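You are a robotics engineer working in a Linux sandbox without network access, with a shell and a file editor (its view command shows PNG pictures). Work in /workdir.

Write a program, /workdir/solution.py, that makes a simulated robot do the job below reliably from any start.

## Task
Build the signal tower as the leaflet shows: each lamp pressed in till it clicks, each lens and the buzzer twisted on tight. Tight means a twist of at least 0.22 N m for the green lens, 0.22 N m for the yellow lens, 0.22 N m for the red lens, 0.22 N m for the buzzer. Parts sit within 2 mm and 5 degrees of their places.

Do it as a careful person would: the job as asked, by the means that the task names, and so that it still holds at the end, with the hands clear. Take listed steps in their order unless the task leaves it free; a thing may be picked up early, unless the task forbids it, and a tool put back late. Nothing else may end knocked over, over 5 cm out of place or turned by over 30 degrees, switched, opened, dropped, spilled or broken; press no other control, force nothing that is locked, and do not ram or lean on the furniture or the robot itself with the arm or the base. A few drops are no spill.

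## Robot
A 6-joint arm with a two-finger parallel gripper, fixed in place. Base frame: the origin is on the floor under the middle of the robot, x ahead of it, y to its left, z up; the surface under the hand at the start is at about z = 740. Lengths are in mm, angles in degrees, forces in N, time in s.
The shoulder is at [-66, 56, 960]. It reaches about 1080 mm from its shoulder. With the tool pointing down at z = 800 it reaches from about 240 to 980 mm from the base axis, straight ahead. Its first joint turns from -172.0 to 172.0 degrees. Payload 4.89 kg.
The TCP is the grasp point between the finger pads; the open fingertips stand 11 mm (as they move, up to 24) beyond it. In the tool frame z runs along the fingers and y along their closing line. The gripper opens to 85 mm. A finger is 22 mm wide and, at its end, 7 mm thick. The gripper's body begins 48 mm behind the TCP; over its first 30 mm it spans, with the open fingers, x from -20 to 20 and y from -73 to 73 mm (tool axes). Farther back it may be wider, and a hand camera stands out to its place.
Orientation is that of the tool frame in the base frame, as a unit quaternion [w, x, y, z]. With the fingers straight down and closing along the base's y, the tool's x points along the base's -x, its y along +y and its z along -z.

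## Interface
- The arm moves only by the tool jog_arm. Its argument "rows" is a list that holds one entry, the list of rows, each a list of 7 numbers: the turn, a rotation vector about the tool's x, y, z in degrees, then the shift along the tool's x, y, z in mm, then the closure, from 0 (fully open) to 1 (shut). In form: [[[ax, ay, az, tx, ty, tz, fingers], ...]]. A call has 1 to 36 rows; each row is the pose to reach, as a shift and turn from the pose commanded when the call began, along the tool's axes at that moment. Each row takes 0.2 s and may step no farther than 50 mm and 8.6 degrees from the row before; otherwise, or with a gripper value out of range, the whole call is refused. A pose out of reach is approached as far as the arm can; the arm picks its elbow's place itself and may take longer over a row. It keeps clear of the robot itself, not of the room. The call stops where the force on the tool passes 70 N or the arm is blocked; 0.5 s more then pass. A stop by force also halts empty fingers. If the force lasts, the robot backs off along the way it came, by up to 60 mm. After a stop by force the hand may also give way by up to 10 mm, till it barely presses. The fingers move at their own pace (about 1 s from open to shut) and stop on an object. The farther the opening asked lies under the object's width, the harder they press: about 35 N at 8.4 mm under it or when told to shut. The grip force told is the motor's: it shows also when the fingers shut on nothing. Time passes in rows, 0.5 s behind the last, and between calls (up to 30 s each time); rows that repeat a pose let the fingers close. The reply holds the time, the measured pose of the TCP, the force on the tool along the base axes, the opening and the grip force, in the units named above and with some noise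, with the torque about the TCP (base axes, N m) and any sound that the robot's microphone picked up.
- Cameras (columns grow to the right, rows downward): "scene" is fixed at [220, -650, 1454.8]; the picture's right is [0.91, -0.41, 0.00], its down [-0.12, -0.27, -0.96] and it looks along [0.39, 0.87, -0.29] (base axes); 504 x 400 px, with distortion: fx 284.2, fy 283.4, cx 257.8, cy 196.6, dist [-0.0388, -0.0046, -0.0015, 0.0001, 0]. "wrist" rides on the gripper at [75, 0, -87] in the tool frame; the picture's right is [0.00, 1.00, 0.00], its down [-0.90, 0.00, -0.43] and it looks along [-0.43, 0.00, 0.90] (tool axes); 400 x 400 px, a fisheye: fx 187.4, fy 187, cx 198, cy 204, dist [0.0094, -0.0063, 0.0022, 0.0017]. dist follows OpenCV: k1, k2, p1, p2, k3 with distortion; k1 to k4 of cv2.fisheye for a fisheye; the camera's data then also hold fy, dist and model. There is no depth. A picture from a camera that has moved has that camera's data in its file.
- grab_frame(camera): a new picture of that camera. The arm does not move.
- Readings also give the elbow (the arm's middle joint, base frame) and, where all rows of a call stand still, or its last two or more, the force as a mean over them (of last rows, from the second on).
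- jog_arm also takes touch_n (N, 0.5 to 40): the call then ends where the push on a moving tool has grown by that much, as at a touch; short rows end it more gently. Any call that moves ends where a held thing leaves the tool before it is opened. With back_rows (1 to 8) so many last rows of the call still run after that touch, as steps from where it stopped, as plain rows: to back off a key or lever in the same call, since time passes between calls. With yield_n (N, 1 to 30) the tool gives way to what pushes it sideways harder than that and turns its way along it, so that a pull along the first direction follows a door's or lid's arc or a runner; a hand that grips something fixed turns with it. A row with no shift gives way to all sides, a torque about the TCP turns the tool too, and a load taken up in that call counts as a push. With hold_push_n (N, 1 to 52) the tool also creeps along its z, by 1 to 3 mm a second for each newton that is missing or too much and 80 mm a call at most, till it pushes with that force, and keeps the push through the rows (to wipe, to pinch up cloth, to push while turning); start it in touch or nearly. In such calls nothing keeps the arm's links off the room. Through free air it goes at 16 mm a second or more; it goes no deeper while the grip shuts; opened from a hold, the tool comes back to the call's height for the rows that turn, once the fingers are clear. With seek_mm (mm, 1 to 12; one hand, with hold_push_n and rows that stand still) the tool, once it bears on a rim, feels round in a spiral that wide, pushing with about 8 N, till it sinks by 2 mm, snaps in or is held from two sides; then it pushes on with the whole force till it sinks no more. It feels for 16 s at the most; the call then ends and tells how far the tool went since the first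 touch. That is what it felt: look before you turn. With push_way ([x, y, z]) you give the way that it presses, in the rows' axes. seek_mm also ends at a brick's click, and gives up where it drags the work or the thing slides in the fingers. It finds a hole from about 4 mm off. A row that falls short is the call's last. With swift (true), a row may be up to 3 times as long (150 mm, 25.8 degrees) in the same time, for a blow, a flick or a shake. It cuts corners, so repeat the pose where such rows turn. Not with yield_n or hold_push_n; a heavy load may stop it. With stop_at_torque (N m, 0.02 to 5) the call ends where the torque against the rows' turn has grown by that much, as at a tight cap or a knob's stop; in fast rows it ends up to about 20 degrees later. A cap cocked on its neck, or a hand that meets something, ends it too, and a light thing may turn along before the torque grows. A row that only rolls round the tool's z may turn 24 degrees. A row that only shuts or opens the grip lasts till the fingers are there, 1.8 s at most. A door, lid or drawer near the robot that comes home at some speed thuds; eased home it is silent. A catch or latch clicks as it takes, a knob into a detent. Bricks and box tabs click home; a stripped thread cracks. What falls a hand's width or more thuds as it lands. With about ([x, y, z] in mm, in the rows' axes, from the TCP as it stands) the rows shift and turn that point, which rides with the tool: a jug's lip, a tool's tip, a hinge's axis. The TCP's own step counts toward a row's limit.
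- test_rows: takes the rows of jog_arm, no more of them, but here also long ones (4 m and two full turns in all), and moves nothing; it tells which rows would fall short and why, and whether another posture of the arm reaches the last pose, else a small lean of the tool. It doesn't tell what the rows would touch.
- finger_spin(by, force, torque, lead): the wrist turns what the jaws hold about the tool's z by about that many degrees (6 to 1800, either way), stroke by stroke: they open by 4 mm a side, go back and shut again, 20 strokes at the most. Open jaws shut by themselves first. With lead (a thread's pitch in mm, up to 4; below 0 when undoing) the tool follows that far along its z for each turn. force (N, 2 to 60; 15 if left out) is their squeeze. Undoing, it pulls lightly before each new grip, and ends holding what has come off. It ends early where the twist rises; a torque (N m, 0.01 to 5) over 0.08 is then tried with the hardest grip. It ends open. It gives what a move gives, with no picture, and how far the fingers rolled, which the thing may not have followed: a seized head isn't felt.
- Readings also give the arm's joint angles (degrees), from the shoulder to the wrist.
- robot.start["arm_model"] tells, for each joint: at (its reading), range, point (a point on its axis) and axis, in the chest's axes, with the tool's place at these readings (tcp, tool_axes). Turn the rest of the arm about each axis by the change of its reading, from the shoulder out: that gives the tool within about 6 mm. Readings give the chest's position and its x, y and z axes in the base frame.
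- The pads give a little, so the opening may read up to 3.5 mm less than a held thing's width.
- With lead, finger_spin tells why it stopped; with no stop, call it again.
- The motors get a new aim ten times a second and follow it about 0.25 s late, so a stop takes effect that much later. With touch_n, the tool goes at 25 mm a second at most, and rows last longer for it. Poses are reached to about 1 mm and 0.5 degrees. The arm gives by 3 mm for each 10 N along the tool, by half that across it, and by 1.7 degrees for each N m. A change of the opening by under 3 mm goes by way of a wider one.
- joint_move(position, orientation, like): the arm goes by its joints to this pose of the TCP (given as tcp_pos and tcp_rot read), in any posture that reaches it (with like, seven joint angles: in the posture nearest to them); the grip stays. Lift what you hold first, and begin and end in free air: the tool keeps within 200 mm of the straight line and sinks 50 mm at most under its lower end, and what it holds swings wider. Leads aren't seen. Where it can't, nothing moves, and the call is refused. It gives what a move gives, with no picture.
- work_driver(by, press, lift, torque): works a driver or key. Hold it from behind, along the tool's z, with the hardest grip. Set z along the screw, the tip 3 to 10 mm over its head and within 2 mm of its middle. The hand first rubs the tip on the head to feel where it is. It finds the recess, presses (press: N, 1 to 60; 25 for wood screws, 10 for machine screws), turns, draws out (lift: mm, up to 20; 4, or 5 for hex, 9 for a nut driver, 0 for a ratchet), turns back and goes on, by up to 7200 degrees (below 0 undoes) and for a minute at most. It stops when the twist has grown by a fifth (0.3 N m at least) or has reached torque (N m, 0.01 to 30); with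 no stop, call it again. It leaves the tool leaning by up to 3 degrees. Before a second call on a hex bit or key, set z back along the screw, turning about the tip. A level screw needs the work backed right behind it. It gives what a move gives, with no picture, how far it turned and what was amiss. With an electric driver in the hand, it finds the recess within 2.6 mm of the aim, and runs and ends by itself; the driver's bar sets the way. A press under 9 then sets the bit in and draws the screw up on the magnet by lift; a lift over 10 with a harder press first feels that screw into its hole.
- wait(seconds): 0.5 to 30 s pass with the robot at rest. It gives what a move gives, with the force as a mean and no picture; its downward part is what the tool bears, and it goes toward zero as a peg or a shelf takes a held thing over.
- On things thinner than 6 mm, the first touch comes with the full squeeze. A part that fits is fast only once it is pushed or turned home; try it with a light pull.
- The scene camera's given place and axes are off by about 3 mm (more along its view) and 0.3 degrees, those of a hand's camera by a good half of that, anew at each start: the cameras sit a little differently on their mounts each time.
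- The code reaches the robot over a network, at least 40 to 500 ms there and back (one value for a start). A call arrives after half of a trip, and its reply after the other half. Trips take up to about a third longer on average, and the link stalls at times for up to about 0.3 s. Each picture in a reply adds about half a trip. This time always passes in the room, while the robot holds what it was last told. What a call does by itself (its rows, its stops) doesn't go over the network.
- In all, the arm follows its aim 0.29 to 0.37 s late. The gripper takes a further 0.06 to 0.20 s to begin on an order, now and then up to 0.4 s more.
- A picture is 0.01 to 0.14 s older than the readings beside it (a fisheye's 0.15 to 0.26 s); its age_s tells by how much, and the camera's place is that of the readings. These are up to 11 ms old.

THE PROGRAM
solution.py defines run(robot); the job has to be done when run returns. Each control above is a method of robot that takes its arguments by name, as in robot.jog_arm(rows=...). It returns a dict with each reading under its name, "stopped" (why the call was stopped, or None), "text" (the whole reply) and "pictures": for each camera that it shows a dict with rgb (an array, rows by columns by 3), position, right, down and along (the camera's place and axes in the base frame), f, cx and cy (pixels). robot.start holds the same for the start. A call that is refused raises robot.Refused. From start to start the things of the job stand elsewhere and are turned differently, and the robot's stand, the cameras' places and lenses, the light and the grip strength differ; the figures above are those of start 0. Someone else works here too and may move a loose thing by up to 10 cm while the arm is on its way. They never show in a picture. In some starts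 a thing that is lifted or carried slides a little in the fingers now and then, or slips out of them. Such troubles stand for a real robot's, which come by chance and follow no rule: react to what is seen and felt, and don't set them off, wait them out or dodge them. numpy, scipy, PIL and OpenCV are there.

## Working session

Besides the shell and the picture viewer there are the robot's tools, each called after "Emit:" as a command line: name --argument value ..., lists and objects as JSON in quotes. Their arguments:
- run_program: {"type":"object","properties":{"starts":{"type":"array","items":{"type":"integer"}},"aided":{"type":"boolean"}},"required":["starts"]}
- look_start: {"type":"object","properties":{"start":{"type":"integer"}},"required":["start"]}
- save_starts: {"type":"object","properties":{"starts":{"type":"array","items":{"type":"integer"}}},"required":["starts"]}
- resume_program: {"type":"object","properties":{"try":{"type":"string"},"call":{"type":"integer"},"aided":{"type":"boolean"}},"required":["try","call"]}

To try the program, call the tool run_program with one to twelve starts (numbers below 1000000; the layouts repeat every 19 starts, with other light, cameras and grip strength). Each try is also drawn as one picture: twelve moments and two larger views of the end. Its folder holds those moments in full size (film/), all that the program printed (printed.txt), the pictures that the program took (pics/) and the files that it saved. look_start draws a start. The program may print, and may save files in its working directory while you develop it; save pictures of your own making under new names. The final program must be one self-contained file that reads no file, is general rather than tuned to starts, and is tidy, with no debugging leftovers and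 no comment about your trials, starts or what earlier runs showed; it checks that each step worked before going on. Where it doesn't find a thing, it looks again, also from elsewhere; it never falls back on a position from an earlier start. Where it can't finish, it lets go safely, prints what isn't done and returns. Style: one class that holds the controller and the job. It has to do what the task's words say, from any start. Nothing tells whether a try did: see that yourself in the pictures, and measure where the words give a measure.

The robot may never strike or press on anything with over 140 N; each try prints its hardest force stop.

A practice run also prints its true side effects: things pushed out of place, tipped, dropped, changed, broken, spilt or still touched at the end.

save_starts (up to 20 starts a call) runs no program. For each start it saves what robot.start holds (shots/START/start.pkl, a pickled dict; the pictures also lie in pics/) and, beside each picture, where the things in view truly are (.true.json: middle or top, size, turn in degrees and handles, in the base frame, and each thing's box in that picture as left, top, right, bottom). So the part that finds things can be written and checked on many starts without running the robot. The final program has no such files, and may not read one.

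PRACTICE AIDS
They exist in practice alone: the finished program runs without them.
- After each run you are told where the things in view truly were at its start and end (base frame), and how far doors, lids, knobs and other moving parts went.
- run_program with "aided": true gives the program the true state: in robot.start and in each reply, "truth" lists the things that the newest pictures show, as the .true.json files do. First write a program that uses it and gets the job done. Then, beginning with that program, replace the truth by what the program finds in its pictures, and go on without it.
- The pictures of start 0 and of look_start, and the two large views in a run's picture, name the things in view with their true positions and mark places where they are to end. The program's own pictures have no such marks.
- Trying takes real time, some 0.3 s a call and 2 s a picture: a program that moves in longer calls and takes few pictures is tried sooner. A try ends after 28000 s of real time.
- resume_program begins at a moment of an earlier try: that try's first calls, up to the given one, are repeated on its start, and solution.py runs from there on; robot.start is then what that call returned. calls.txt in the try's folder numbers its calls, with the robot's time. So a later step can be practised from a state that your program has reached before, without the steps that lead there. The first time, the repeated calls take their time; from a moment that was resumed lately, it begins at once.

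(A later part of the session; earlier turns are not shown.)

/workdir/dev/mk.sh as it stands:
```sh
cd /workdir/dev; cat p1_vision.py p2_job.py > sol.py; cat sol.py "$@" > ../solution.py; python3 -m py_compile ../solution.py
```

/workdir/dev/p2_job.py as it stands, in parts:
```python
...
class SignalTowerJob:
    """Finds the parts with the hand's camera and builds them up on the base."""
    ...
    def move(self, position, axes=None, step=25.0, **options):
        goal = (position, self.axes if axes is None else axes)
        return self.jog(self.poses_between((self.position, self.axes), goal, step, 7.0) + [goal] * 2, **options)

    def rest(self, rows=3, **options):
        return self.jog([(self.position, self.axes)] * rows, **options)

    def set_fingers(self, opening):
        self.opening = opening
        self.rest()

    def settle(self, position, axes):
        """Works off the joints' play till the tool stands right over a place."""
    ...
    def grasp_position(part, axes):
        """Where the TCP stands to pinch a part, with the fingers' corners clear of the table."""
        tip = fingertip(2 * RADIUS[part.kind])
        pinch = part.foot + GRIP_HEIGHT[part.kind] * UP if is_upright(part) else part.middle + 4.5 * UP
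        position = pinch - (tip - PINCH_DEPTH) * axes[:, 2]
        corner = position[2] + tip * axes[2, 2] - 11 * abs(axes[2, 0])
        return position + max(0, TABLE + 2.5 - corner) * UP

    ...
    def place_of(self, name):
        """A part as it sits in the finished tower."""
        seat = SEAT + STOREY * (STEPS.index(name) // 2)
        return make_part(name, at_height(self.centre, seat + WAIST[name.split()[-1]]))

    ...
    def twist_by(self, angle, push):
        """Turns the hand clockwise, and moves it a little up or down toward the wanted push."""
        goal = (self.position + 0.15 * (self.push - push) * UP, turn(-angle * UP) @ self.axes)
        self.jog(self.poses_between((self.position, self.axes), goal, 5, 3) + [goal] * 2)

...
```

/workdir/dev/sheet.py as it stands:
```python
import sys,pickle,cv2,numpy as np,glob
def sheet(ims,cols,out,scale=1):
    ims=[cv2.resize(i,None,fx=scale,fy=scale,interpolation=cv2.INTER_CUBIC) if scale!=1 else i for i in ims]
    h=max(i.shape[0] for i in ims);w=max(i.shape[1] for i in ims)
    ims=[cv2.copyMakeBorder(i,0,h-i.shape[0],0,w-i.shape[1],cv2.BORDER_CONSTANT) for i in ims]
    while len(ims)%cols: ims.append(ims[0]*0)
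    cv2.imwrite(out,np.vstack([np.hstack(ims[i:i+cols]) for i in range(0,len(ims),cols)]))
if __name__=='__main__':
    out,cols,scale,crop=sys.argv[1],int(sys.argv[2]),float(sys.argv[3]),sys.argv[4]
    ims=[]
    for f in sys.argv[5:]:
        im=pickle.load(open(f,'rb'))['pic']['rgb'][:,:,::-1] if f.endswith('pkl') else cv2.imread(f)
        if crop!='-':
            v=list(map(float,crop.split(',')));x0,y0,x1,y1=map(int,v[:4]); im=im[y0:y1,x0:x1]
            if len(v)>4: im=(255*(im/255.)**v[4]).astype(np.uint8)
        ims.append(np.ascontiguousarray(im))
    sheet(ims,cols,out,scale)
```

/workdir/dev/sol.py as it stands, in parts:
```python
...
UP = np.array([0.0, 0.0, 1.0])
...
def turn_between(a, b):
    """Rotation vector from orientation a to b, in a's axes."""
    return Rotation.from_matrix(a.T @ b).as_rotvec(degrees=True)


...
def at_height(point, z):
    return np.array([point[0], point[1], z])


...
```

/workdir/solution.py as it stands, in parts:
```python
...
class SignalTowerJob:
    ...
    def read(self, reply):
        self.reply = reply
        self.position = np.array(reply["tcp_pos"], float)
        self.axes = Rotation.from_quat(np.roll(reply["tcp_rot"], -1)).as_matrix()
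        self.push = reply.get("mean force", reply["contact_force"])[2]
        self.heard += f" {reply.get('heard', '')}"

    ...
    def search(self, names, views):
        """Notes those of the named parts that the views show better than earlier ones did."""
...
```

Emit:
run_program --starts '[1900,1901,1902,1903,1904,1905,1906,1907,1908,1909]'

```text
start 1900: the program ran to its end; ended at 512 s after 249 calls; force stops 0; side effects: none; picture: runs/028_start1900/film.png
truly, at the start (base frame, mm): green lamp middle [470.0, 698.0, 758.0], turned 17.0 degrees; green lens middle [316.0, 723.0, 769.0], turned -56.0 degrees; yellow lamp middle [223.0, 730.0, 758.0], turned 48.0 degrees; yellow lens middle [466.0, 578.0, 769.0], turned 26.0 degrees; red lamp middle [62.0, 589.0, 758.0], turned 120.0 degrees; red lens middle [295.0, 532.0, 769.0], turned 154.0 degrees; buzzer middle [459.0, 450.0, 754.0], turned -50.0 degrees
truly, at the end (base frame, mm): green lens middle [365.0, 678.0, 844.0], turned -126.0 degrees; yellow lens middle [365.0, 678.0, 892.0], turned 10.0 degrees; red lens middle [365.0, 678.0, 941.0], turned 128.0 degrees; buzzer middle [365.0, 678.0, 974.0], turned -89.0 degrees; signal tower leaflet middle [297.0, 883.0, 873.0], turned -3.0 degrees
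Setback: the buzzer left the fingers.
The signal tower is built.

start 1901: the program ran to its end; ended at 445 s after 209 calls; force stops 0; side effects: none; picture: runs/028_start1901/film.png
truly, at the start (base frame, mm): green lamp middle [431.0, 742.0, 758.0], turned -123.0 degrees; green lens middle [680.0, 449.0, 769.0], turned 108.0 degrees; yellow lamp middle [794.0, 631.0, 758.0], turned -102.0 degrees; yellow lens middle [688.0, 801.0, 769.0], turned 95.0 degrees; red lamp middle [480.0, 534.0, 758.0], turned -30.0 degrees; red lens middle [768.0, 513.0, 769.0], turned 49.0 degrees; buzzer middle [587.0, 504.0, 754.0], turned 98.0 degrees
truly, at the end (base frame, mm): green lens middle [678.0, 535.0, 844.0], turned 77.0 degrees; yellow lens middle [678.0, 535.0, 892.0], turned 89.0 degrees; red lens middle [678.0, 535.0, 941.0], turned 40.0 degrees; buzzer middle [678.0, 535.0, 974.0], turned 69.0 degrees; signal tower leaflet middle [937.0, 535.0, 873.0], turned -90.0 degrees
The signal tower is built.

start 1902: the program ran to its end; ended at 392 s after 183 calls; force stops 0; side effects: none; picture: runs/028_start1902/film.png
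truly, at the start (base frame, mm): green lamp middle [453.0, 429.0, 758.0], turned 39.0 degrees; green lens middle [627.0, 290.0, 769.0], turned 161.0 degrees; yellow lamp middle [603.0, 211.0, 758.0], turned -106.0 degrees; yellow lens middle [630.0, 474.0, 769.0], turned 76.0 degrees; red lamp middle [630.0, 645.0, 758.0], turned -157.0 degrees; red lens middle [507.0, 352.0, 769.0], turned 179.0 degrees; buzzer middle [517.0, 435.0, 754.0], turned 6.0 degrees
truly, at the end (base frame, mm): green lens middle [628.0, 385.0, 844.0], turned 123.0 degrees; yellow lens middle [628.0, 385.0, 892.0], turned 46.0 degrees; red lens middle [628.0, 385.0, 941.0], turned 150.0 degrees; buzzer middle [628.0, 385.0, 974.0], turned -29.0 degrees; signal tower leaflet middle [811.0, 458.0, 873.0], turned -95.0 degrees
The signal tower is built.

start 1903: the program ran to its end; ended at 441 s after 219 calls; force stops 0; side effects: none; picture: runs/028_start1903/film.png
truly, at the start (base frame, mm): green lamp middle [408.0, 487.0, 758.0], turned -141.0 degrees; green lens middle [480.0, 460.0, 769.0], turned -50.0 degrees; yellow lamp middle [188.0, 694.0, 758.0], turned 79.0 degrees; yellow lens middle [316.0, 481.0, 769.0], turned -65.0 degrees; red lamp middle [440.0, 565.0, 758.0], turned 98.0 degrees; red lens middle [358.0, 713.0, 769.0], turned 105.0 degrees; buzzer middle [587.0, 683.0, 754.0], turned 58.0 degrees
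truly, at the end (base frame, mm): green lens middle [415.0, 628.0, 844.0], turned -77.0 degrees; yellow lens middle [415.0, 628.0, 892.0], turned -91.0 degrees; red lens middle [415.0, 628.0, 941.0], turned 64.0 degrees; buzzer middle [415.0, 628.0, 974.0], turned 42.0 degrees; signal tower leaflet middle [344.0, 868.0, 873.0], turned -1.0 degrees
The signal tower is built.

start 1904: the program ran to its end; ended at 421 s after 211 calls; force stops 0; side effects: none; picture: runs/028_start1904/film.png
truly, at the start (base frame, mm): green lamp middle [517.0, 474.0, 758.0], turned -34.0 degrees; green lens middle [634.0, 270.0, 769.0], turned -3.0 degrees; yellow lamp middle [708.0, 562.0, 758.0], turned 69.0 degrees; yellow lens middle [372.0, 665.0, 769.0], turned -172.0 degrees; red lamp middle [653.0, 735.0, 758.0], turned 70.0 degrees; red lens middle [592.0, 419.0, 769.0], turned 9.0 degrees; buzzer middle [658.0, 642.0, 754.0], turned 156.0 degrees
truly, at the end (base frame, mm): green lens middle [628.0, 535.0, 844.0], turned -10.0 degrees; yellow lens middle [628.0, 535.0, 892.0], turned 141.0 degrees; red lens middle [628.0, 535.0, 941.0], turned -11.0 degrees; buzzer middle [628.0, 535.0, 974.0], turned 128.0 degrees; signal tower leaflet middle [851.0, 481.0, 873.0], turned -90.0 degrees
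The signal tower is built.

start 1905: the program ran to its end; ended at 567 s after 244 calls; force stops 0; side effects: none; picture: runs/028_start1905/film.png
truly, at the start (base frame, mm): green lamp middle [666.0, 477.0, 758.0], turned 168.0 degrees; green lens middle [691.0, 305.0, 769.0], turned -170.0 degrees; yellow lamp middle [520.0, 639.0, 758.0], turned -178.0 degrees; yellow lens middle [583.0, 761.0, 769.0], turned -85.0 degrees; red lamp middle [788.0, 627.0, 758.0], turned 46.0 degrees; red lens middle [751.0, 459.0, 769.0], turned 106.0 degrees; buzzer middle [527.0, 526.0, 754.0], turned 151.0 degrees; dirty element middle [658.0, 95.0, 754.0], turned 90.0 degrees; baffle nut middle [718.0, -25.0, 831.0], turned -90.0 degrees; filter bowl middle [718.0, -25.0, 826.0], turned -90.0 degrees; bowl guard middle [718.0, -25.0, 814.0], turned -90.0 degrees
truly, at the end (base frame, mm): green lens middle [728.0, 535.0, 844.0], turned -177.0 degrees; yellow lens middle [728.0, 535.0, 892.0], turned -85.0 degrees; red lens middle [728.0, 535.0, 941.0], turned 56.0 degrees; buzzer middle [728.0, 535.0, 974.0], turned 117.0 degrees; signal tower leaflet middle [981.0, 548.0, 873.0], turned -90.0 degrees
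Setback: the green lens isn't where it should be.
Setback: the yellow lens left the fingers.
The signal tower is built.

start 1906: the program ran to its end; ended at 407 s after 194 calls; force stops 0; side effects: none; picture: runs/028_start1906/film.png
truly, at the start (base frame, mm): green lamp middle [508.0, 607.0, 758.0], turned -135.0 degrees; green lens middle [615.0, 317.0, 769.0], turned 137.0 degrees; yellow lamp middle [541.0, 423.0, 758.0], turned 146.0 degrees; yellow lens middle [416.0, 574.0, 769.0], turned -58.0 degrees; red lamp middle [508.0, 504.0, 758.0], turned 101.0 degrees; red lens middle [653.0, 577.0, 769.0], turned -168.0 degrees; buzzer middle [404.0, 322.0, 754.0], turned -8.0 degrees
truly, at the end (base frame, mm): green lens middle [628.0, 435.0, 844.0], turned 118.0 degrees; yellow lens middle [628.0, 435.0, 892.0], turned -107.0 degrees; red lens middle [628.0, 435.0, 941.0], turned 161.0 degrees; buzzer middle [628.0, 435.0, 974.0], turned -38.0 degrees; signal tower leaflet middle [820.0, 554.0, 873.0], turned -87.0 degrees
The signal tower is built.

start 1907: the program ran to its end; ended at 342 s after 170 calls; force stops 0; side effects: none; picture: runs/028_start1907/film.png
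truly, at the start (base frame, mm): green lamp middle [734.0, 495.0, 758.0], turned -28.0 degrees; green lens middle [673.0, 210.0, 769.0], turned 176.0 degrees; yellow lamp middle [613.0, 352.0, 758.0], turned -7.0 degrees; yellow lens middle [555.0, 318.0, 769.0], turned 80.0 degrees; red lamp middle [780.0, 411.0, 758.0], turned -178.0 degrees; red lens middle [496.0, 553.0, 769.0], turned 2.0 degrees; buzzer middle [744.0, 189.0, 754.0], turned -90.0 degrees; dirty element middle [608.0, -55.0, 754.0], turned 90.0 degrees; baffle nut middle [668.0, -175.0, 831.0], turned -90.0 degrees; filter bowl middle [668.0, -175.0, 826.0], turned -90.0 degrees; bowl guard middle [668.0, -175.0, 814.0], turned -90.0 degrees
truly, at the end (base frame, mm): green lens middle [678.0, 385.0, 844.0], turned 164.0 degrees; yellow lens middle [678.0, 385.0, 892.0], turned 55.0 degrees; red lens middle [678.0, 385.0, 941.0], turned -45.0 degrees; buzzer middle [678.0, 385.0, 974.0], turned -99.0 degrees; signal tower leaflet middle [924.0, 390.0, 873.0], turned -90.0 degrees
The signal tower is built.

start 1908: the program ran to its end; ended at 404 s after 188 calls; force stops 0; side effects: none; picture: runs/028_start1908/film.png
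truly, at the start (base frame, mm): green lamp middle [500.0, 493.0, 758.0], turned 10.0 degrees; green lens middle [270.0, 542.0, 769.0], turned -114.0 degrees; yellow lamp middle [186.0, 691.0, 758.0], turned 97.0 degrees; yellow lens middle [345.0, 700.0, 769.0], turned 62.0 degrees; red lamp middle [371.0, 459.0, 758.0], turned 138.0 degrees; red lens middle [350.0, 317.0, 769.0], turned 82.0 degrees; buzzer middle [615.0, 292.0, 754.0], turned -96.0 degrees; dirty element middle [716.0, 214.0, 754.0], turned 135.0 degrees
truly, at the end (base frame, mm): green lens middle [455.0, 575.0, 844.0], turned -153.0 degrees; yellow lens middle [455.0, 575.0, 892.0], turned 11.0 degrees; red lens middle [455.0, 575.0, 941.0], turned 65.0 degrees; buzzer middle [455.0, 575.0, 974.0], turned -93.0 degrees; signal tower leaflet middle [670.0, 632.0, 873.0], turned -41.0 degrees
The signal tower is built.

start 1909: the program ran to its end; ended at 427 s after 213 calls; force stops 0; side effects: none; picture: runs/028_start1909/film.png
truly, at the start (base frame, mm): green lamp middle [814.0, 674.0, 758.0], turned 30.0 degrees; green lens middle [739.0, 600.0, 769.0], turned 150.0 degrees; yellow lamp middle [521.0, 581.0, 758.0], turned 56.0 degrees; yellow lens middle [728.0, 728.0, 769.0], turned 91.0 degrees; red lamp middle [468.0, 606.0, 758.0], turned 0.0 degrees; red lens middle [599.0, 460.0, 769.0], turned -63.0 degrees; buzzer middle [755.0, 442.0, 754.0], turned 110.0 degrees; baffle nut middle [668.0, -25.0, 831.0], turned -90.0 degrees; filter bowl middle [668.0, -25.0, 826.0], turned -90.0 degrees; bowl guard middle [668.0, -25.0, 814.0], turned -90.0 degrees; dirty element middle [608.0, 95.0, 754.0], turned 90.0 degrees; scrap tray middle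 [648.0, -195.0, 755.0], turned -90.0 degrees; air filter leaflet middle [937.0, -25.0, 873.0], turned -90.0 degrees
truly, at the end (base frame, mm): green lens middle [678.0, 535.0, 844.0], turned 144.0 degrees; yellow lens middle [678.0, 535.0, 892.0], turned 89.0 degrees; red lens middle [678.0, 535.0, 941.0], turned -88.0 degrees; buzzer middle [678.0, 535.0, 974.0], turned 93.0 degrees; signal tower leaflet middle [937.0, 535.0, 873.0], turned -90.0 degrees
The signal tower is built.
```

View /workdir/runs/028_start1905/film.png

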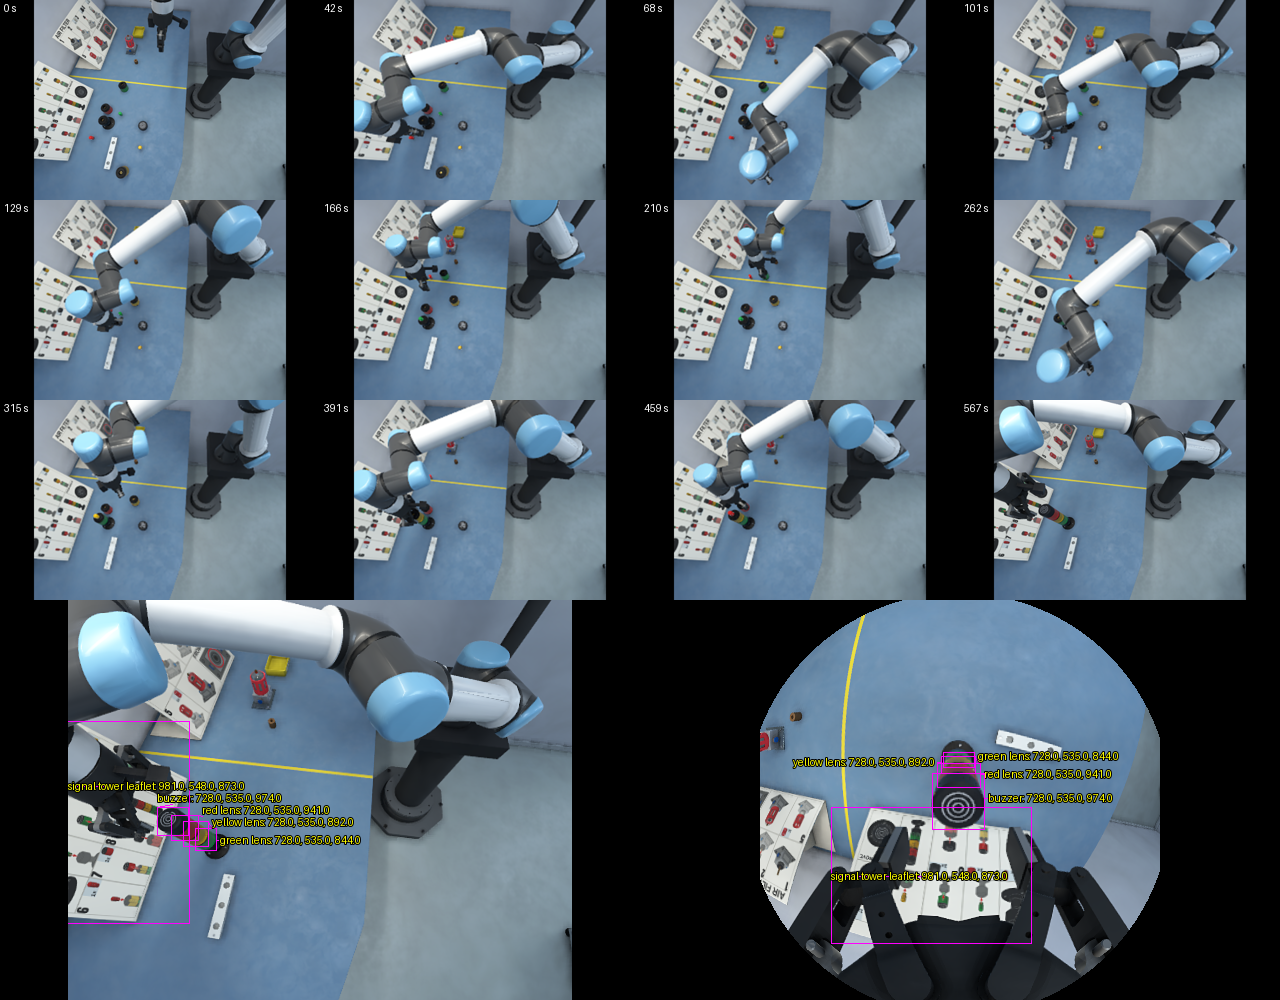

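```bash
cd /workdir/runs/028_start1905; ls; ls pics | head -4; ls pics | wc -l; sed -n 1,5p calls.txt
```

```text
calls.txt
film
film.png
pics
printed.txt
solution.py
000_scene.json
000_scene.png
000_wrist.json
000_wrist.png
114
1 1.6 s joint_move
2 3.2 s joint_move
3 3.5 s grab_frame
4 9.0 s jog_arm
5 9.3 s grab_frame
```

Emit:
run_program --starts '[1910,1911,1912,1913,1914,1915,1916,1917,1918]'

```text
start 1910: the program ran to its end; ended at 436 s after 216 calls; force stops 0; side effects: none; picture: runs/029_start1910/film.png
truly, at the start (base frame, mm): green lamp middle [687.0, 325.0, 758.0], turned 69.0 degrees; green lens middle [535.0, 341.0, 769.0], turned -100.0 degrees; yellow lamp middle [634.0, 543.0, 758.0], turned 59.0 degrees; yellow lens middle [518.0, 452.0, 769.0], turned -110.0 degrees; red lamp middle [735.0, 337.0, 758.0], turned -165.0 degrees; red lens middle [710.0, 187.0, 769.0], turned 26.0 degrees; buzzer middle [467.0, 208.0, 754.0], turned 44.0 degrees
truly, at the end (base frame, mm): green lens middle [628.0, 385.0, 844.0], turned -132.0 degrees; yellow lens middle [628.0, 385.0, 892.0], turned -142.0 degrees; red lens middle [628.0, 385.0, 941.0], turned 5.0 degrees; buzzer middle [628.0, 385.0, 974.0], turned 26.0 degrees; signal tower leaflet middle [887.0, 385.0, 873.0], turned -90.0 degrees
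Setback: the yellow lens isn't where it should be.
The signal tower is built.

start 1911: the program ran to its end; ended at 419 s after 185 calls; force stops 0; side effects: none; picture: runs/029_start1911/film.png
truly, at the start (base frame, mm): green lamp middle [712.0, 313.0, 758.0], turned 179.0 degrees; green lens middle [524.0, 564.0, 769.0], turned 80.0 degrees; yellow lamp middle [702.0, 609.0, 758.0], turned -82.0 degrees; yellow lens middle [709.0, 530.0, 769.0], turned 106.0 degrees; red lamp middle [534.0, 395.0, 758.0], turned -105.0 degrees; red lens middle [590.0, 280.0, 769.0], turned 94.0 degrees; buzzer middle [598.0, 430.0, 754.0], turned -4.0 degrees
truly, at the end (base frame, mm): green lens middle [678.0, 435.0, 844.0], turned 39.0 degrees; yellow lens middle [678.0, 435.0, 892.0], turned 87.0 degrees; red lens middle [678.0, 435.0, 941.0], turned 76.0 degrees; buzzer middle [678.0, 435.0, 974.0], turned -3.0 degrees; signal tower leaflet middle [925.0, 320.0, 873.0], turned -89.0 degrees
The signal tower is built.

start 1912: the program ran to its end; ended at 444 s after 185 calls; force stops 0; side effects: none; picture: runs/029_start1912/film.png
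truly, at the start (base frame, mm): green lamp middle [437.0, 560.0, 758.0], turned 89.0 degrees; green lens middle [574.0, 687.0, 769.0], turned 34.0 degrees; yellow lamp middle [281.0, 553.0, 758.0], turned 144.0 degrees; yellow lens middle [207.0, 620.0, 769.0], turned 95.0 degrees; red lamp middle [465.0, 656.0, 758.0], turned -151.0 degrees; red lens middle [520.0, 860.0, 769.0], turned 75.0 degrees; buzzer middle [329.0, 782.0, 754.0], turned 87.0 degrees
truly, at the end (base frame, mm): green lens middle [415.0, 738.0, 844.0], turned 20.0 degrees; yellow lens middle [415.0, 738.0, 892.0], turned 57.0 degrees; red lens middle [415.0, 738.0, 941.0], turned 73.0 degrees; buzzer middle [415.0, 738.0, 974.0], turned 25.0 degrees; signal tower leaflet middle [246.0, 913.0, 873.0], turned 44.0 degrees
The signal tower is built.

start 1913: the program ran to its end; ended at 620 s after 263 calls; force stops 0; side effects: none; picture: runs/029_start1913/film.png
truly, at the start (base frame, mm): green lamp middle [680.0, 816.0, 758.0], turned 174.0 degrees; green lens middle [576.0, 269.0, 769.0], turned -180.0 degrees; yellow lamp middle [464.0, 528.0, 758.0], turned -176.0 degrees; yellow lens middle [683.0, 368.0, 769.0], turned 51.0 degrees; red lamp middle [712.0, 604.0, 758.0], turned 161.0 degrees; red lens middle [559.0, 555.0, 769.0], turned 130.0 degrees; buzzer middle [613.0, 465.0, 754.0], turned 12.0 degrees
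truly, at the end (base frame, mm): green lens middle [678.0, 535.0, 844.0], turned 168.0 degrees; yellow lens middle [678.0, 535.0, 892.0], turned 167.0 degrees; red lens middle [678.0, 535.0, 941.0], turned 98.0 degrees; buzzer middle [678.0, 535.0, 974.0], turned -14.0 degrees; signal tower leaflet middle [896.0, 471.0, 873.0], turned -89.0 degrees
Setback: the green lamp isn't where it should be.
Setback: the yellow lens left the fingers.
The signal tower is built.

start 1914: the program ran to its end; ended at 434 s after 192 calls; force stops 0; side effects: none; picture: runs/029_start1914/film.png
truly, at the start (base frame, mm): green lamp middle [586.0, -307.0, 758.0], turned 75.0 degrees; green lens middle [648.0, -227.0, 769.0], turned 56.0 degrees; yellow lamp middle [779.0, -243.0, 758.0], turned -114.0 degrees; yellow lens middle [879.0, -175.0, 769.0], turned -88.0 degrees; red lamp middle [585.0, -134.0, 758.0], turned -87.0 degrees; red lens middle [816.0, -330.0, 769.0], turned 135.0 degrees; buzzer middle [661.0, -407.0, 754.0], turned -165.0 degrees
truly, at the end (base frame, mm): green lens middle [716.0, -313.0, 844.0], turned 27.0 degrees; yellow lens middle [716.0, -313.0, 892.0], turned -129.0 degrees; red lens middle [716.0, -313.0, 941.0], turned 126.0 degrees; buzzer middle [716.0, -313.0, 974.0], turned -152.0 degrees; signal tower leaflet middle [915.0, -457.0, 873.0], turned -138.0 degrees
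Setback: the yellow lens left the fingers.
The signal tower is built.

start 1915: the program ran to its end; ended at 426 s after 190 calls; force stops 0; side effects: none; picture: runs/029_start1915/film.png
truly, at the start (base frame, mm): green lamp middle [225.0, -560.0, 758.0], turned -38.0 degrees; green lens middle [315.0, -508.0, 769.0], turned 74.0 degrees; yellow lamp middle [218.0, -788.0, 758.0], turned -2.0 degrees; yellow lens middle [143.0, -555.0, 769.0], turned -7.0 degrees; red lamp middle [523.0, -636.0, 758.0], turned -168.0 degrees; red lens middle [360.0, -728.0, 769.0], turned 144.0 degrees; buzzer middle [140.0, -700.0, 754.0], turned -47.0 degrees; signal tower leaflet middle [235.0, -937.0, 873.0], turned 180.0 degrees
truly, at the end (base frame, mm): green lens middle [235.0, -678.0, 844.0], turned 37.0 degrees; yellow lens middle [235.0, -678.0, 892.0], turned -26.0 degrees; red lens middle [235.0, -678.0, 941.0], turned 111.0 degrees; buzzer middle [235.0, -678.0, 974.0], turned -34.0 degrees; signal tower leaflet middle [235.0, -937.0, 873.0], turned 180.0 degrees
The signal tower is built.

start 1916: the program ran to its end; ended at 368 s after 184 calls; force stops 0; side effects: none; picture: runs/029_start1916/film.png
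truly, at the start (base frame, mm): green lamp middle [469.0, 409.0, 758.0], turned -21.0 degrees; green lens middle [575.0, 332.0, 769.0], turned 59.0 degrees; yellow lamp middle [654.0, 298.0, 758.0], turned -48.0 degrees; yellow lens middle [462.0, 324.0, 769.0], turned 27.0 degrees; red lamp middle [493.0, 756.0, 758.0], turned -3.0 degrees; red lens middle [528.0, 411.0, 769.0], turned -92.0 degrees; buzzer middle [647.0, 661.0, 754.0], turned 139.0 degrees
truly, at the end (base frame, mm): green lens middle [628.0, 435.0, 844.0], turned 79.0 degrees; yellow lens middle [628.0, 435.0, 892.0], turned 0.0 degrees; red lens middle [628.0, 435.0, 941.0], turned -121.0 degrees; buzzer middle [628.0, 435.0, 974.0], turned 104.0 degrees; signal tower leaflet middle [803.0, 332.0, 873.0], turned -85.0 degrees
The signal tower is built.

start 1917: the program ran to its end; ended at 470 s after 204 calls; force stops 0; side effects: none; picture: runs/029_start1917/film.png
truly, at the start (base frame, mm): green lamp middle [631.0, -319.0, 758.0], turned 148.0 degrees; green lens middle [663.0, -246.0, 769.0], turned -171.0 degrees; yellow lamp middle [569.0, -206.0, 758.0], turned -139.0 degrees; yellow lens middle [474.0, -17.0, 769.0], turned -37.0 degrees; red lamp middle [602.0, 100.0, 758.0], turned 49.0 degrees; red lens middle [445.0, 111.0, 769.0], turned -33.0 degrees; buzzer middle [548.0, -290.0, 754.0], turned 177.0 degrees; signal tower leaflet middle [838.0, -199.0, 873.0], turned -91.0 degrees
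truly, at the end (base frame, mm): green lens middle [628.0, -115.0, 844.0], turned -175.0 degrees; yellow lens middle [628.0, -115.0, 892.0], turned -71.0 degrees; red lens middle [628.0, -115.0, 941.0], turned -88.0 degrees; buzzer middle [628.0, -115.0, 974.0], turned 171.0 degrees; signal tower leaflet middle [838.0, -199.0, 873.0], turned -91.0 degrees
Setback: the green lens isn't where it should be.
The signal tower is built.

start 1918: the program ran to its end; ended at 478 s after 244 calls; force stops 0; side effects: none; picture: runs/029_start1918/film.png
truly, at the start (base frame, mm): green lamp middle [635.0, 331.0, 758.0], turned 115.0 degrees; green lens middle [523.0, 315.0, 769.0], turned -172.0 degrees; yellow lamp middle [511.0, 534.0, 758.0], turned -7.0 degrees; yellow lens middle [461.0, 612.0, 769.0], turned 63.0 degrees; red lamp middle [667.0, 666.0, 758.0], turned -45.0 degrees; red lens middle [580.0, 206.0, 769.0], turned -12.0 degrees; buzzer middle [665.0, 548.0, 754.0], turned 143.0 degrees
truly, at the end (base frame, mm): green lens middle [628.0, 435.0, 844.0], turned 166.0 degrees; yellow lens middle [628.0, 435.0, 892.0], turned 19.0 degrees; red lens middle [628.0, 435.0, 941.0], turned -10.0 degrees; buzzer middle [628.0, 435.0, 974.0], turned 142.0 degrees; signal tower leaflet middle [837.0, 514.0, 873.0], turned -87.0 degrees
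Setback: the red lens left the fingers.
Setback: the buzzer isn't where it should be.
The signal tower is built.
```

```bash
cd /workdir/dev && tail -2 ../runs/029_start1916/calls.txt && cat > e13.py <<'E'

def run(robot):
    SignalTowerJob.read_arm_model=lambda s:None
    j=SignalTowerJob(robot); j.opening=68; j.centre=np.array([628.,435,740])
    p=j.place_of('buzzer'); ax=j.axes; pos=j.grasp_position(p,ax)+UP
    j.move(pos+20*UP,ax); j.move(pos,ax,touch_n=5); j.settle(pos,ax); j.set_fingers(0); j.rest(4)
    z=j.position[2]; j.move(j.position+8*UP,step=.7,touch_n=10); j.rest(3)
    zs=lambda:[(t['name'][:3],t['centre'][2],t['yaw']) for t in robot.grab_frame(camera='scene')['truth'] if t['name'].endswith(('lens','buzzer'))]
    print('pull',j.push,'rise',round(j.position[2]-z,1),zs())
    j.move(at_height(j.position,z)); start=j.axes; out=[]
    for i in range(16):
        j.twist_by(-0.4,2); out.append((round(turn_between(start,j.axes)[2],1),j.reply['moment'][2]))
    print(np.array(out).T.tolist()); print(zs())
E
sh mk.sh e13.py
```

```text
183 366.5 s jog_arm
184 368.4 s jog_arm
```

Emit:
resume_program --try "029_start1916" --call 184 --aided true

```text
start 1916: the program ran to its end; ended at 402 s after 25 calls; force stops 0; side effects: wj buzzer is still touched; picture: runs/030_start1916/film.png
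truly, at the start (base frame, mm): green lamp middle [469.0, 409.0, 758.0], turned -21.0 degrees; green lens middle [575.0, 332.0, 769.0], turned 59.0 degrees; yellow lamp middle [654.0, 298.0, 758.0], turned -48.0 degrees; yellow lens middle [462.0, 324.0, 769.0], turned 27.0 degrees; red lamp middle [493.0, 756.0, 758.0], turned -3.0 degrees; red lens middle [528.0, 411.0, 769.0], turned -92.0 degrees; buzzer middle [647.0, 661.0, 754.0], turned 139.0 degrees
truly, at the end (base frame, mm): green lens middle [628.0, 435.0, 844.0], turned 79.0 degrees; yellow lens middle [628.0, 435.0, 892.0], turned 0.0 degrees; red lens middle [628.0, 435.0, 941.0], turned -121.0 degrees; buzzer middle [628.0, 435.0, 974.0], turned 109.0 degrees; signal tower leaflet middle [803.0, 332.0, 873.0], turned -85.0 degrees
pull -0.04 rise 0.0 [('gre', 844.0, 79.0), ('yel', 892.0, 0.0), ('red', 941.0, -121.0), ('buz', 974.0, 103.0)]
[[-0.4, -0.6, -1.2, -1.2, -1.8, -2.1, -2.8, -2.8, -3.5, -3.6, -4.4, -4.4, -5.1, -5.1, -5.8, -5.9], [-0.18, -0.2, -0.18, -0.22, -0.24, -0.21, -0.16, -0.19, -0.22, -0.24, -0.21, -0.22, -0.2, -0.18, -0.21, -0.19]]
[('gre', 844.0, 79.0), ('yel', 892.0, 0.0), ('red', 941.0, -121.0), ('buz', 974.0, 109.0)]
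```

```bash
cd /workdir/dev && cp final_v1.py ../solution.py && cat > /tmp/q.py <<'E'
import re,glob,numpy as np,cv2
im=np.full((420,900,3),255,np.uint8); rng=np.random.default_rng(0); ends=[]
for d in glob.glob('/workdir/runs/027*')+glob.glob('/workdir/runs/020*')+glob.glob('/workdir/runs/019*'):
    L=open(d+'/log.txt').read().split('\n'); cur=[]
    for i,l in enumerate(L):
        if ' twist_by<' in l:
            if not cur: y0=float(re.search(r' y(\S+)',L[i-1])[1])
            cur.append(((y0-float(re.search(r' y(\S+)',l)[1]))%360,float(re.search(r' M (\S+)',l)[1])))
        elif cur:
            c=np.array(cur); ends.append(c[-1]); cv2.polylines(im,[np.int32(np.c_[30+c[:,0]*14,390-c[:,1]*480])],False,rng.integers(0,200,3).tolist()); cur=[]
for t in (0,.22,.34,.6): cv2.line(im,(0,int(390-t*480)),(900,int(390-t*480)),(0,0,255)); cv2.putText(im,str(t),(0,int(385-t*480)),0,.4,0)
for a in range(0,61,10): cv2.putText(im,str(a),(30+a*14,410),0,.4,0)
e=np.array(ends); print(len(e),e.min(0),e.max(0))
cv2.imwrite('/workdir/view/a.png',im)
E
python3 /tmp/q.py
```

```text
76 [44.1   0.35] [60.2   0.79]
```

View /workdir/view/a.png

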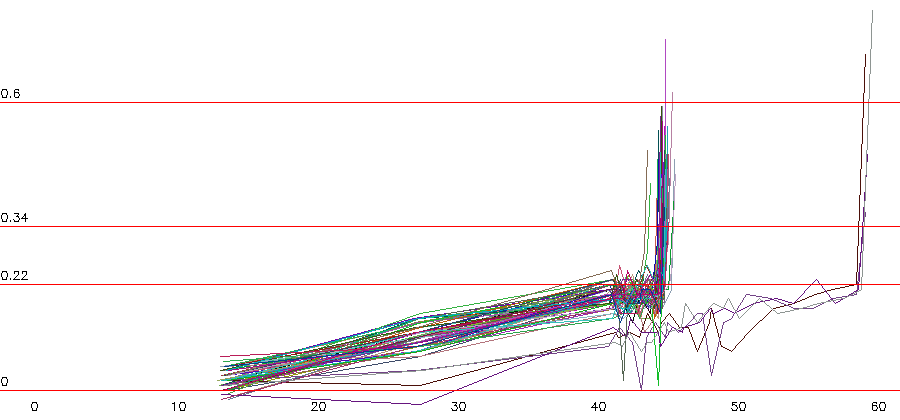

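```bash
cd /workdir && cmp solution.py runs/029_start1918/solution.py && echo same
```

```text
same
```

Emit:
run_program --starts '[38001,38005,38009,38013,38014,38016,57002,57007,57011,57012,57017,57018]'

```text
start 38001: the program ran to its end; ended at 476 s after 238 calls; force stops 0; side effects: none; picture: runs/031_start38001/film.png
truly, at the start (base frame, mm): green lamp middle [431.0, 742.0, 758.0], turned -123.0 degrees; green lens middle [680.0, 449.0, 769.0], turned 108.0 degrees; yellow lamp middle [794.0, 631.0, 758.0], turned -102.0 degrees; yellow lens middle [687.0, 802.0, 769.0], turned 95.0 degrees; red lamp middle [480.0, 534.0, 758.0], turned -30.0 degrees; red lens middle [767.0, 513.0, 769.0], turned 50.0 degrees; buzzer middle [587.0, 504.0, 754.0], turned 98.0 degrees; baffle nut middle [668.0, -25.0, 831.0], turned -90.0 degrees; filter bowl middle [668.0, -25.0, 826.0], turned -90.0 degrees; bowl guard middle [668.0, -25.0, 814.0], turned -90.0 degrees; dirty element middle [608.0, 95.0, 754.0], turned 90.0 degrees
truly, at the end (base frame, mm): green lens middle [678.0, 535.0, 844.0], turned 64.0 degrees; yellow lens middle [678.0, 535.0, 892.0], turned 87.0 degrees; red lens middle [678.0, 535.0, 941.0], turned 40.0 degrees; buzzer middle [678.0, 535.0, 974.0], turned 72.0 degrees; signal tower leaflet middle [936.0, 535.0, 873.0], turned -90.0 degrees
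The signal tower is built.

start 38005: the program ran to its end; ended at 407 s after 141 calls; force stops 0; side effects: none; picture: runs/031_start38005/film.png
truly, at the start (base frame, mm): green lamp middle [666.0, 477.0, 758.0], turned 168.0 degrees; green lens middle [691.0, 306.0, 769.0], turned -170.0 degrees; yellow lamp middle [519.0, 640.0, 758.0], turned -178.0 degrees; yellow lens middle [582.0, 762.0, 769.0], turned -85.0 degrees; red lamp middle [788.0, 628.0, 758.0], turned 46.0 degrees; red lens middle [751.0, 459.0, 769.0], turned 106.0 degrees; buzzer middle [527.0, 526.0, 754.0], turned 151.0 degrees; baffle nut middle [718.0, -25.0, 831.0], turned -90.0 degrees; filter bowl middle [718.0, -25.0, 826.0], turned -90.0 degrees; bowl guard middle [718.0, -25.0, 814.0], turned -90.0 degrees; dirty element middle [658.0, 95.0, 754.0], turned 90.0 degrees; scrap tray middle [698.0, -195.0, 755.0], turned -90.0 degrees; air filter leaflet middle [987.0, -25.0, 873.0], turned -90.0 degrees
truly, at the end (base frame, mm): green lamp middle [666.0, 477.0, 758.0], turned 168.0 degrees; green lens middle [691.0, 306.0, 769.0], turned -170.0 degrees; yellow lamp middle [519.0, 640.0, 758.0], turned -178.0 degrees; yellow lens middle [582.0, 762.0, 769.0], turned -85.0 degrees; red lamp middle [788.0, 628.0, 758.0], turned 46.0 degrees; red lens middle [751.0, 459.0, 769.0], turned 106.0 degrees; buzzer middle [527.0, 526.0, 754.0], turned 151.0 degrees; signal tower leaflet middle [980.0, 548.0, 873.0], turned -90.0 degrees
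Setback: the yellow lens isn't where it should be.
Setback: the yellow lens isn't where it should be.
Setback: the yellow lens isn't where it should be.
Setback: the yellow lens isn't where it should be.
Setback: the yellow lens isn't where it should be.
Setback: the yellow lens isn't where it should be.
Setback: the yellow lens isn't where it should be.
Setback: the yellow lens isn't where it should be.
Not done: green lamp, green lens, yellow lamp, yellow lens, red lamp, red lens, buzzer

start 38009: the program ran to its end; ended at 564 s after 274 calls; force stops 0; side effects: none; picture: runs/031_start38009/film.png
truly, at the start (base frame, mm): green lamp middle [814.0, 674.0, 758.0], turned 30.0 degrees; green lens middle [739.0, 600.0, 769.0], turned 150.0 degrees; yellow lamp middle [521.0, 581.0, 758.0], turned 56.0 degrees; yellow lens middle [728.0, 728.0, 769.0], turned 91.0 degrees; red lamp middle [468.0, 606.0, 758.0], turned 0.0 degrees; red lens middle [599.0, 460.0, 769.0], turned -63.0 degrees; buzzer middle [755.0, 442.0, 754.0], turned 110.0 degrees; baffle nut middle [668.0, -25.0, 831.0], turned -90.0 degrees; filter bowl middle [668.0, -25.0, 826.0], turned -90.0 degrees; bowl guard middle [668.0, -25.0, 814.0], turned -90.0 degrees; dirty element middle [608.0, 95.0, 754.0], turned 90.0 degrees; air filter leaflet middle [937.0, -25.0, 873.0], turned -90.0 degrees
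truly, at the end (base frame, mm): green lens middle [678.0, 535.0, 844.0], turned 144.0 degrees; yellow lens middle [678.0, 535.0, 892.0], turned 86.0 degrees; red lens middle [678.0, 535.0, 941.0], turned -88.0 degrees; buzzer middle [678.0, 535.0, 974.0], turned -56.0 degrees; signal tower leaflet middle [937.0, 535.0, 873.0], turned -90.0 degrees
Setback: the buzzer left the fingers.
Setback: the buzzer left the fingers.
Setback: the buzzer left the fingers.
The signal tower is built.

start 38013: the program ran to its end; ended at 452 s after 225 calls; force stops 0; side effects: none; picture: runs/031_start38013/film.png
truly, at the start (base frame, mm): green lamp middle [679.0, 816.0, 758.0], turned 174.0 degrees; green lens middle [576.0, 269.0, 769.0], turned -180.0 degrees; yellow lamp middle [463.0, 528.0, 758.0], turned -176.0 degrees; yellow lens middle [683.0, 369.0, 769.0], turned 51.0 degrees; red lamp middle [712.0, 605.0, 758.0], turned 161.0 degrees; red lens middle [559.0, 555.0, 769.0], turned 130.0 degrees; buzzer middle [613.0, 465.0, 754.0], turned 12.0 degrees; baffle nut middle [668.0, -25.0, 831.0], turned -90.0 degrees; filter bowl middle [668.0, -25.0, 826.0], turned -90.0 degrees; bowl guard middle [668.0, -25.0, 814.0], turned -90.0 degrees; dirty element middle [608.0, 95.0, 754.0], turned 90.0 degrees; air filter leaflet middle [937.0, -25.0, 873.0], turned -90.0 degrees
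truly, at the end (base frame, mm): green lens middle [678.0, 535.0, 844.0], turned 169.0 degrees; yellow lens middle [678.0, 535.0, 892.0], turned 37.0 degrees; red lens middle [678.0, 535.0, 941.0], turned 98.0 degrees; buzzer middle [678.0, 535.0, 974.0], turned -13.0 degrees; signal tower leaflet middle [896.0, 472.0, 873.0], turned -89.0 degrees
The signal tower is built.

start 38014: the program ran to its end; ended at 392 s after 190 calls; force stops 0; side effects: none; picture: runs/031_start38014/film.png
truly, at the start (base frame, mm): green lamp middle [586.0, -307.0, 758.0], turned 75.0 degrees; green lens middle [648.0, -227.0, 769.0], turned 56.0 degrees; yellow lamp middle [779.0, -243.0, 758.0], turned -114.0 degrees; yellow lens middle [879.0, -175.0, 769.0], turned -88.0 degrees; red lamp middle [585.0, -134.0, 758.0], turned -87.0 degrees; red lens middle [816.0, -330.0, 769.0], turned 135.0 degrees; buzzer middle [661.0, -407.0, 754.0], turned -165.0 degrees
truly, at the end (base frame, mm): green lens middle [716.0, -313.0, 844.0], turned 27.0 degrees; yellow lens middle [716.0, -313.0, 892.0], turned -126.0 degrees; red lens middle [716.0, -313.0, 941.0], turned 114.0 degrees; buzzer middle [716.0, -313.0, 974.0], turned -151.0 degrees; signal tower leaflet middle [915.0, -457.0, 873.0], turned -138.0 degrees
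The signal tower is built.

start 38016: the program ran to its end; ended at 460 s after 206 calls; force stops 0; side effects: none; picture: runs/031_start38016/film.png
truly, at the start (base frame, mm): green lamp middle [469.0, 409.0, 758.0], turned -21.0 degrees; green lens middle [575.0, 332.0, 769.0], turned 59.0 degrees; yellow lamp middle [654.0, 298.0, 758.0], turned -48.0 degrees; yellow lens middle [462.0, 324.0, 769.0], turned 27.0 degrees; red lamp middle [493.0, 756.0, 758.0], turned -3.0 degrees; red lens middle [528.0, 411.0, 769.0], turned -92.0 degrees; buzzer middle [647.0, 661.0, 754.0], turned 139.0 degrees
truly, at the end (base frame, mm): green lens middle [628.0, 435.0, 844.0], turned -1.0 degrees; yellow lens middle [628.0, 435.0, 892.0], turned 0.0 degrees; red lens middle [628.0, 435.0, 941.0], turned -96.0 degrees; buzzer middle [628.0, 435.0, 974.0], turned 103.0 degrees; signal tower leaflet middle [803.0, 332.0, 873.0], turned -85.0 degrees
Setback: the red lens isn't where it should be.
The signal tower is built.

start 57002: the program ran to its end; ended at 339 s after 187 calls; force stops 0; side effects: none; picture: runs/031_start57002/film.png
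truly, at the start (base frame, mm): green lamp middle [454.0, 428.0, 758.0], turned 39.0 degrees; green lens middle [627.0, 289.0, 769.0], turned 161.0 degrees; yellow lamp middle [603.0, 211.0, 758.0], turned -106.0 degrees; yellow lens middle [630.0, 474.0, 769.0], turned 76.0 degrees; red lamp middle [630.0, 645.0, 758.0], turned -157.0 degrees; red lens middle [507.0, 352.0, 769.0], turned 179.0 degrees; buzzer middle [517.0, 435.0, 754.0], turned 6.0 degrees
truly, at the end (base frame, mm): green lens middle [628.0, 385.0, 844.0], turned 123.0 degrees; yellow lens middle [628.0, 385.0, 892.0], turned 46.0 degrees; red lens middle [628.0, 385.0, 941.0], turned 150.0 degrees; buzzer middle [628.0, 385.0, 974.0], turned -29.0 degrees; signal tower leaflet middle [811.0, 457.0, 873.0], turned -95.0 degrees
The signal tower is built.

start 57007: the program ran to its end; ended at 385 s after 175 calls; force stops 0; side effects: none; picture: runs/031_start57007/film.png
truly, at the start (base frame, mm): green lamp middle [734.0, 495.0, 758.0], turned -28.0 degrees; green lens middle [673.0, 210.0, 769.0], turned 176.0 degrees; yellow lamp middle [613.0, 352.0, 758.0], turned -7.0 degrees; yellow lens middle [555.0, 317.0, 769.0], turned 80.0 degrees; red lamp middle [781.0, 411.0, 758.0], turned -178.0 degrees; red lens middle [497.0, 552.0, 769.0], turned 2.0 degrees; buzzer middle [744.0, 189.0, 754.0], turned -90.0 degrees
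truly, at the end (base frame, mm): green lens middle [678.0, 385.0, 844.0], turned 164.0 degrees; yellow lens middle [678.0, 385.0, 892.0], turned 55.0 degrees; red lens middle [678.0, 385.0, 941.0], turned -42.0 degrees; buzzer middle [678.0, 385.0, 974.0], turned -98.0 degrees; signal tower leaflet middle [924.0, 389.0, 873.0], turned -90.0 degrees
The signal tower is built.

start 57011: the program ran to its end; ended at 440 s after 197 calls; force stops 0; side effects: none; picture: runs/031_start57011/film.png
truly, at the start (base frame, mm): green lamp middle [712.0, 313.0, 758.0], turned 179.0 degrees; green lens middle [524.0, 564.0, 769.0], turned 80.0 degrees; yellow lamp middle [702.0, 609.0, 758.0], turned -82.0 degrees; yellow lens middle [709.0, 530.0, 769.0], turned 106.0 degrees; red lamp middle [534.0, 395.0, 758.0], turned -105.0 degrees; red lens middle [590.0, 280.0, 769.0], turned 94.0 degrees; buzzer middle [598.0, 430.0, 754.0], turned -4.0 degrees
truly, at the end (base frame, mm): green lens middle [678.0, 435.0, 844.0], turned 39.0 degrees; yellow lens middle [678.0, 435.0, 892.0], turned 87.0 degrees; red lens middle [678.0, 435.0, 941.0], turned 74.0 degrees; buzzer middle [678.0, 435.0, 974.0], turned -2.0 degrees; signal tower leaflet middle [925.0, 320.0, 873.0], turned -89.0 degrees
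The signal tower is built.

start 57012: the program ran to its end; ended at 618 s after 249 calls; force stops 0; side effects: none; picture: runs/031_start57012/film.png
truly, at the start (base frame, mm): green lamp middle [437.0, 560.0, 758.0], turned 89.0 degrees; green lens middle [574.0, 687.0, 769.0], turned 34.0 degrees; yellow lamp middle [281.0, 553.0, 758.0], turned 144.0 degrees; yellow lens middle [207.0, 620.0, 769.0], turned 95.0 degrees; red lamp middle [465.0, 656.0, 758.0], turned -151.0 degrees; red lens middle [521.0, 859.0, 769.0], turned 75.0 degrees; buzzer middle [329.0, 782.0, 754.0], turned 87.0 degrees
truly, at the end (base frame, mm): green lens middle [415.0, 738.0, 844.0], turned 24.0 degrees; yellow lens middle [415.0, 738.0, 892.0], turned 57.0 degrees; red lens middle [415.0, 738.0, 941.0], turned -46.0 degrees; buzzer middle [415.0, 738.0, 974.0], turned 11.0 degrees; signal tower leaflet middle [246.0, 913.0, 873.0], turned 44.0 degrees
Setback: the red lens doesn't come to rest on the table.
Setback: the red lens doesn't come to rest on the table.
Setback: the red lens doesn't come to rest on the table.
Setback: the red lens doesn't come to rest on the table.
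Setback: the red lens doesn't come to rest on the table.
Setback: the red lens left the fingers.
The signal tower is built.

start 57017: the program ran to its end; ended at 682 s after 266 calls; force stops 0; side effects: none; picture: runs/031_start57017/film.png
truly, at the start (base frame, mm): green lamp middle [631.0, -319.0, 758.0], turned 148.0 degrees; green lens middle [663.0, -246.0, 769.0], turned -171.0 degrees; yellow lamp middle [569.0, -206.0, 758.0], turned -139.0 degrees; yellow lens middle [474.0, -17.0, 769.0], turned -37.0 degrees; red lamp middle [602.0, 100.0, 758.0], turned 49.0 degrees; red lens middle [445.0, 111.0, 769.0], turned -33.0 degrees; buzzer middle [548.0, -290.0, 754.0], turned 177.0 degrees
truly, at the end (base frame, mm): green lens middle [628.0, -115.0, 844.0], turned 174.0 degrees; yellow lens middle [628.0, -115.0, 892.0], turned -71.0 degrees; red lens middle [628.0, -115.0, 941.0], turned 21.0 degrees; buzzer middle [628.0, -115.0, 974.0], turned 157.0 degrees; signal tower leaflet middle [838.0, -199.0, 873.0], turned -91.0 degrees
Setback: the red lens left the fingers.
Setback: the red lens left the fingers.
The signal tower is built.

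start 57018: the program ran to its end; ended at 381 s after 187 calls; force stops 0; side effects: none; picture: runs/031_start57018/film.png
truly, at the start (base frame, mm): green lamp middle [635.0, 331.0, 758.0], turned 115.0 degrees; green lens middle [523.0, 315.0, 769.0], turned -172.0 degrees; yellow lamp middle [511.0, 534.0, 758.0], turned -7.0 degrees; yellow lens middle [461.0, 612.0, 769.0], turned 63.0 degrees; red lamp middle [667.0, 666.0, 758.0], turned -45.0 degrees; red lens middle [580.0, 206.0, 769.0], turned -12.0 degrees; buzzer middle [665.0, 548.0, 754.0], turned 143.0 degrees
truly, at the end (base frame, mm): green lens middle [628.0, 435.0, 844.0], turned 166.0 degrees; yellow lens middle [628.0, 435.0, 892.0], turned 19.0 degrees; red lens middle [628.0, 435.0, 941.0], turned -21.0 degrees; buzzer middle [628.0, 435.0, 974.0], turned 114.0 degrees; signal tower leaflet middle [837.0, 514.0, 873.0], turned -87.0 degrees
The signal tower is built.
```

```bash
cd /workdir/dev && sh mk.sh p3_dev.py; cat t3.py t2.py
```

```text
import sys,pickle,glob
from sol import *
from sheet import sheet
def V(f,hide=True):
    d=pickle.load(open(f,'rb')); p=np.array(d['r']['tcp_pos']); R=Rotation.from_quat(np.roll(d['r']['tcp_rot'],-1)).as_matrix()
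    v=make_view(d['pic'],R@d.get('shift',np.zeros(3)),hidden=[p+b@R.T for b in gripper_blocks(d['r']['gripper_width'])] if hide else []); v.truth={t['name']:t for t in d['truth']}; v.R=R; v.p=p; v.d=d
    return v
def outline(v,parts):
    im=np.ascontiguousarray(v.d['pic']['rgb'][:,:,::-1]); im=cv2.resize(im,None,fx=2,fy=2,interpolation=cv2.INTER_CUBIC)
    for p in parts:
        for _,pr in SHAPES[p.kind]:
            cv2.polylines(im,[cv2.convexHull(((project(v,circles(p,pr))*2+.5)*16).astype(np.int32))],True,(255,0,255),1,cv2.LINE_AA,4)
    return im
def files(run,who=''):
    return [f for f in sorted(glob.glob(f'../runs/{run}/x_*.pkl')) if who in pickle.load(open(f,'rb'))['who']]
from t3 import *
C=np.array([[0,255,0],[0,255,255],[0,0,255],[255,80,255.],[90,50,20],[0,0,0]])
def show(part,v,others=(),size=140):
    pa=cut_patch(v,part,others)
    if not len(pa.pixels): return np.zeros((size,3*size,3),np.uint8)
    dr,o=paint(v,part,pa.pixels,pa.seen,pa.behind); px=pa.pixels.astype(int)
    lo,hi=px.min(0),px.max(0)+1
    ims=[np.clip(v.rgb[lo[1]:hi[1],lo[0]:hi[0],::-1],0,255)]
    for x in (pa.seen,dr):
        im=np.full_like(ims[0],128); im[px[:,1]-lo[1],px[:,0]-lo[0]]=np.clip(x@C,0,255); ims.append(im)
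    return np.hstack([cv2.resize(i.astype(np.uint8),(size,size),interpolation=cv2.INTER_NEAREST) for i in ims])
```

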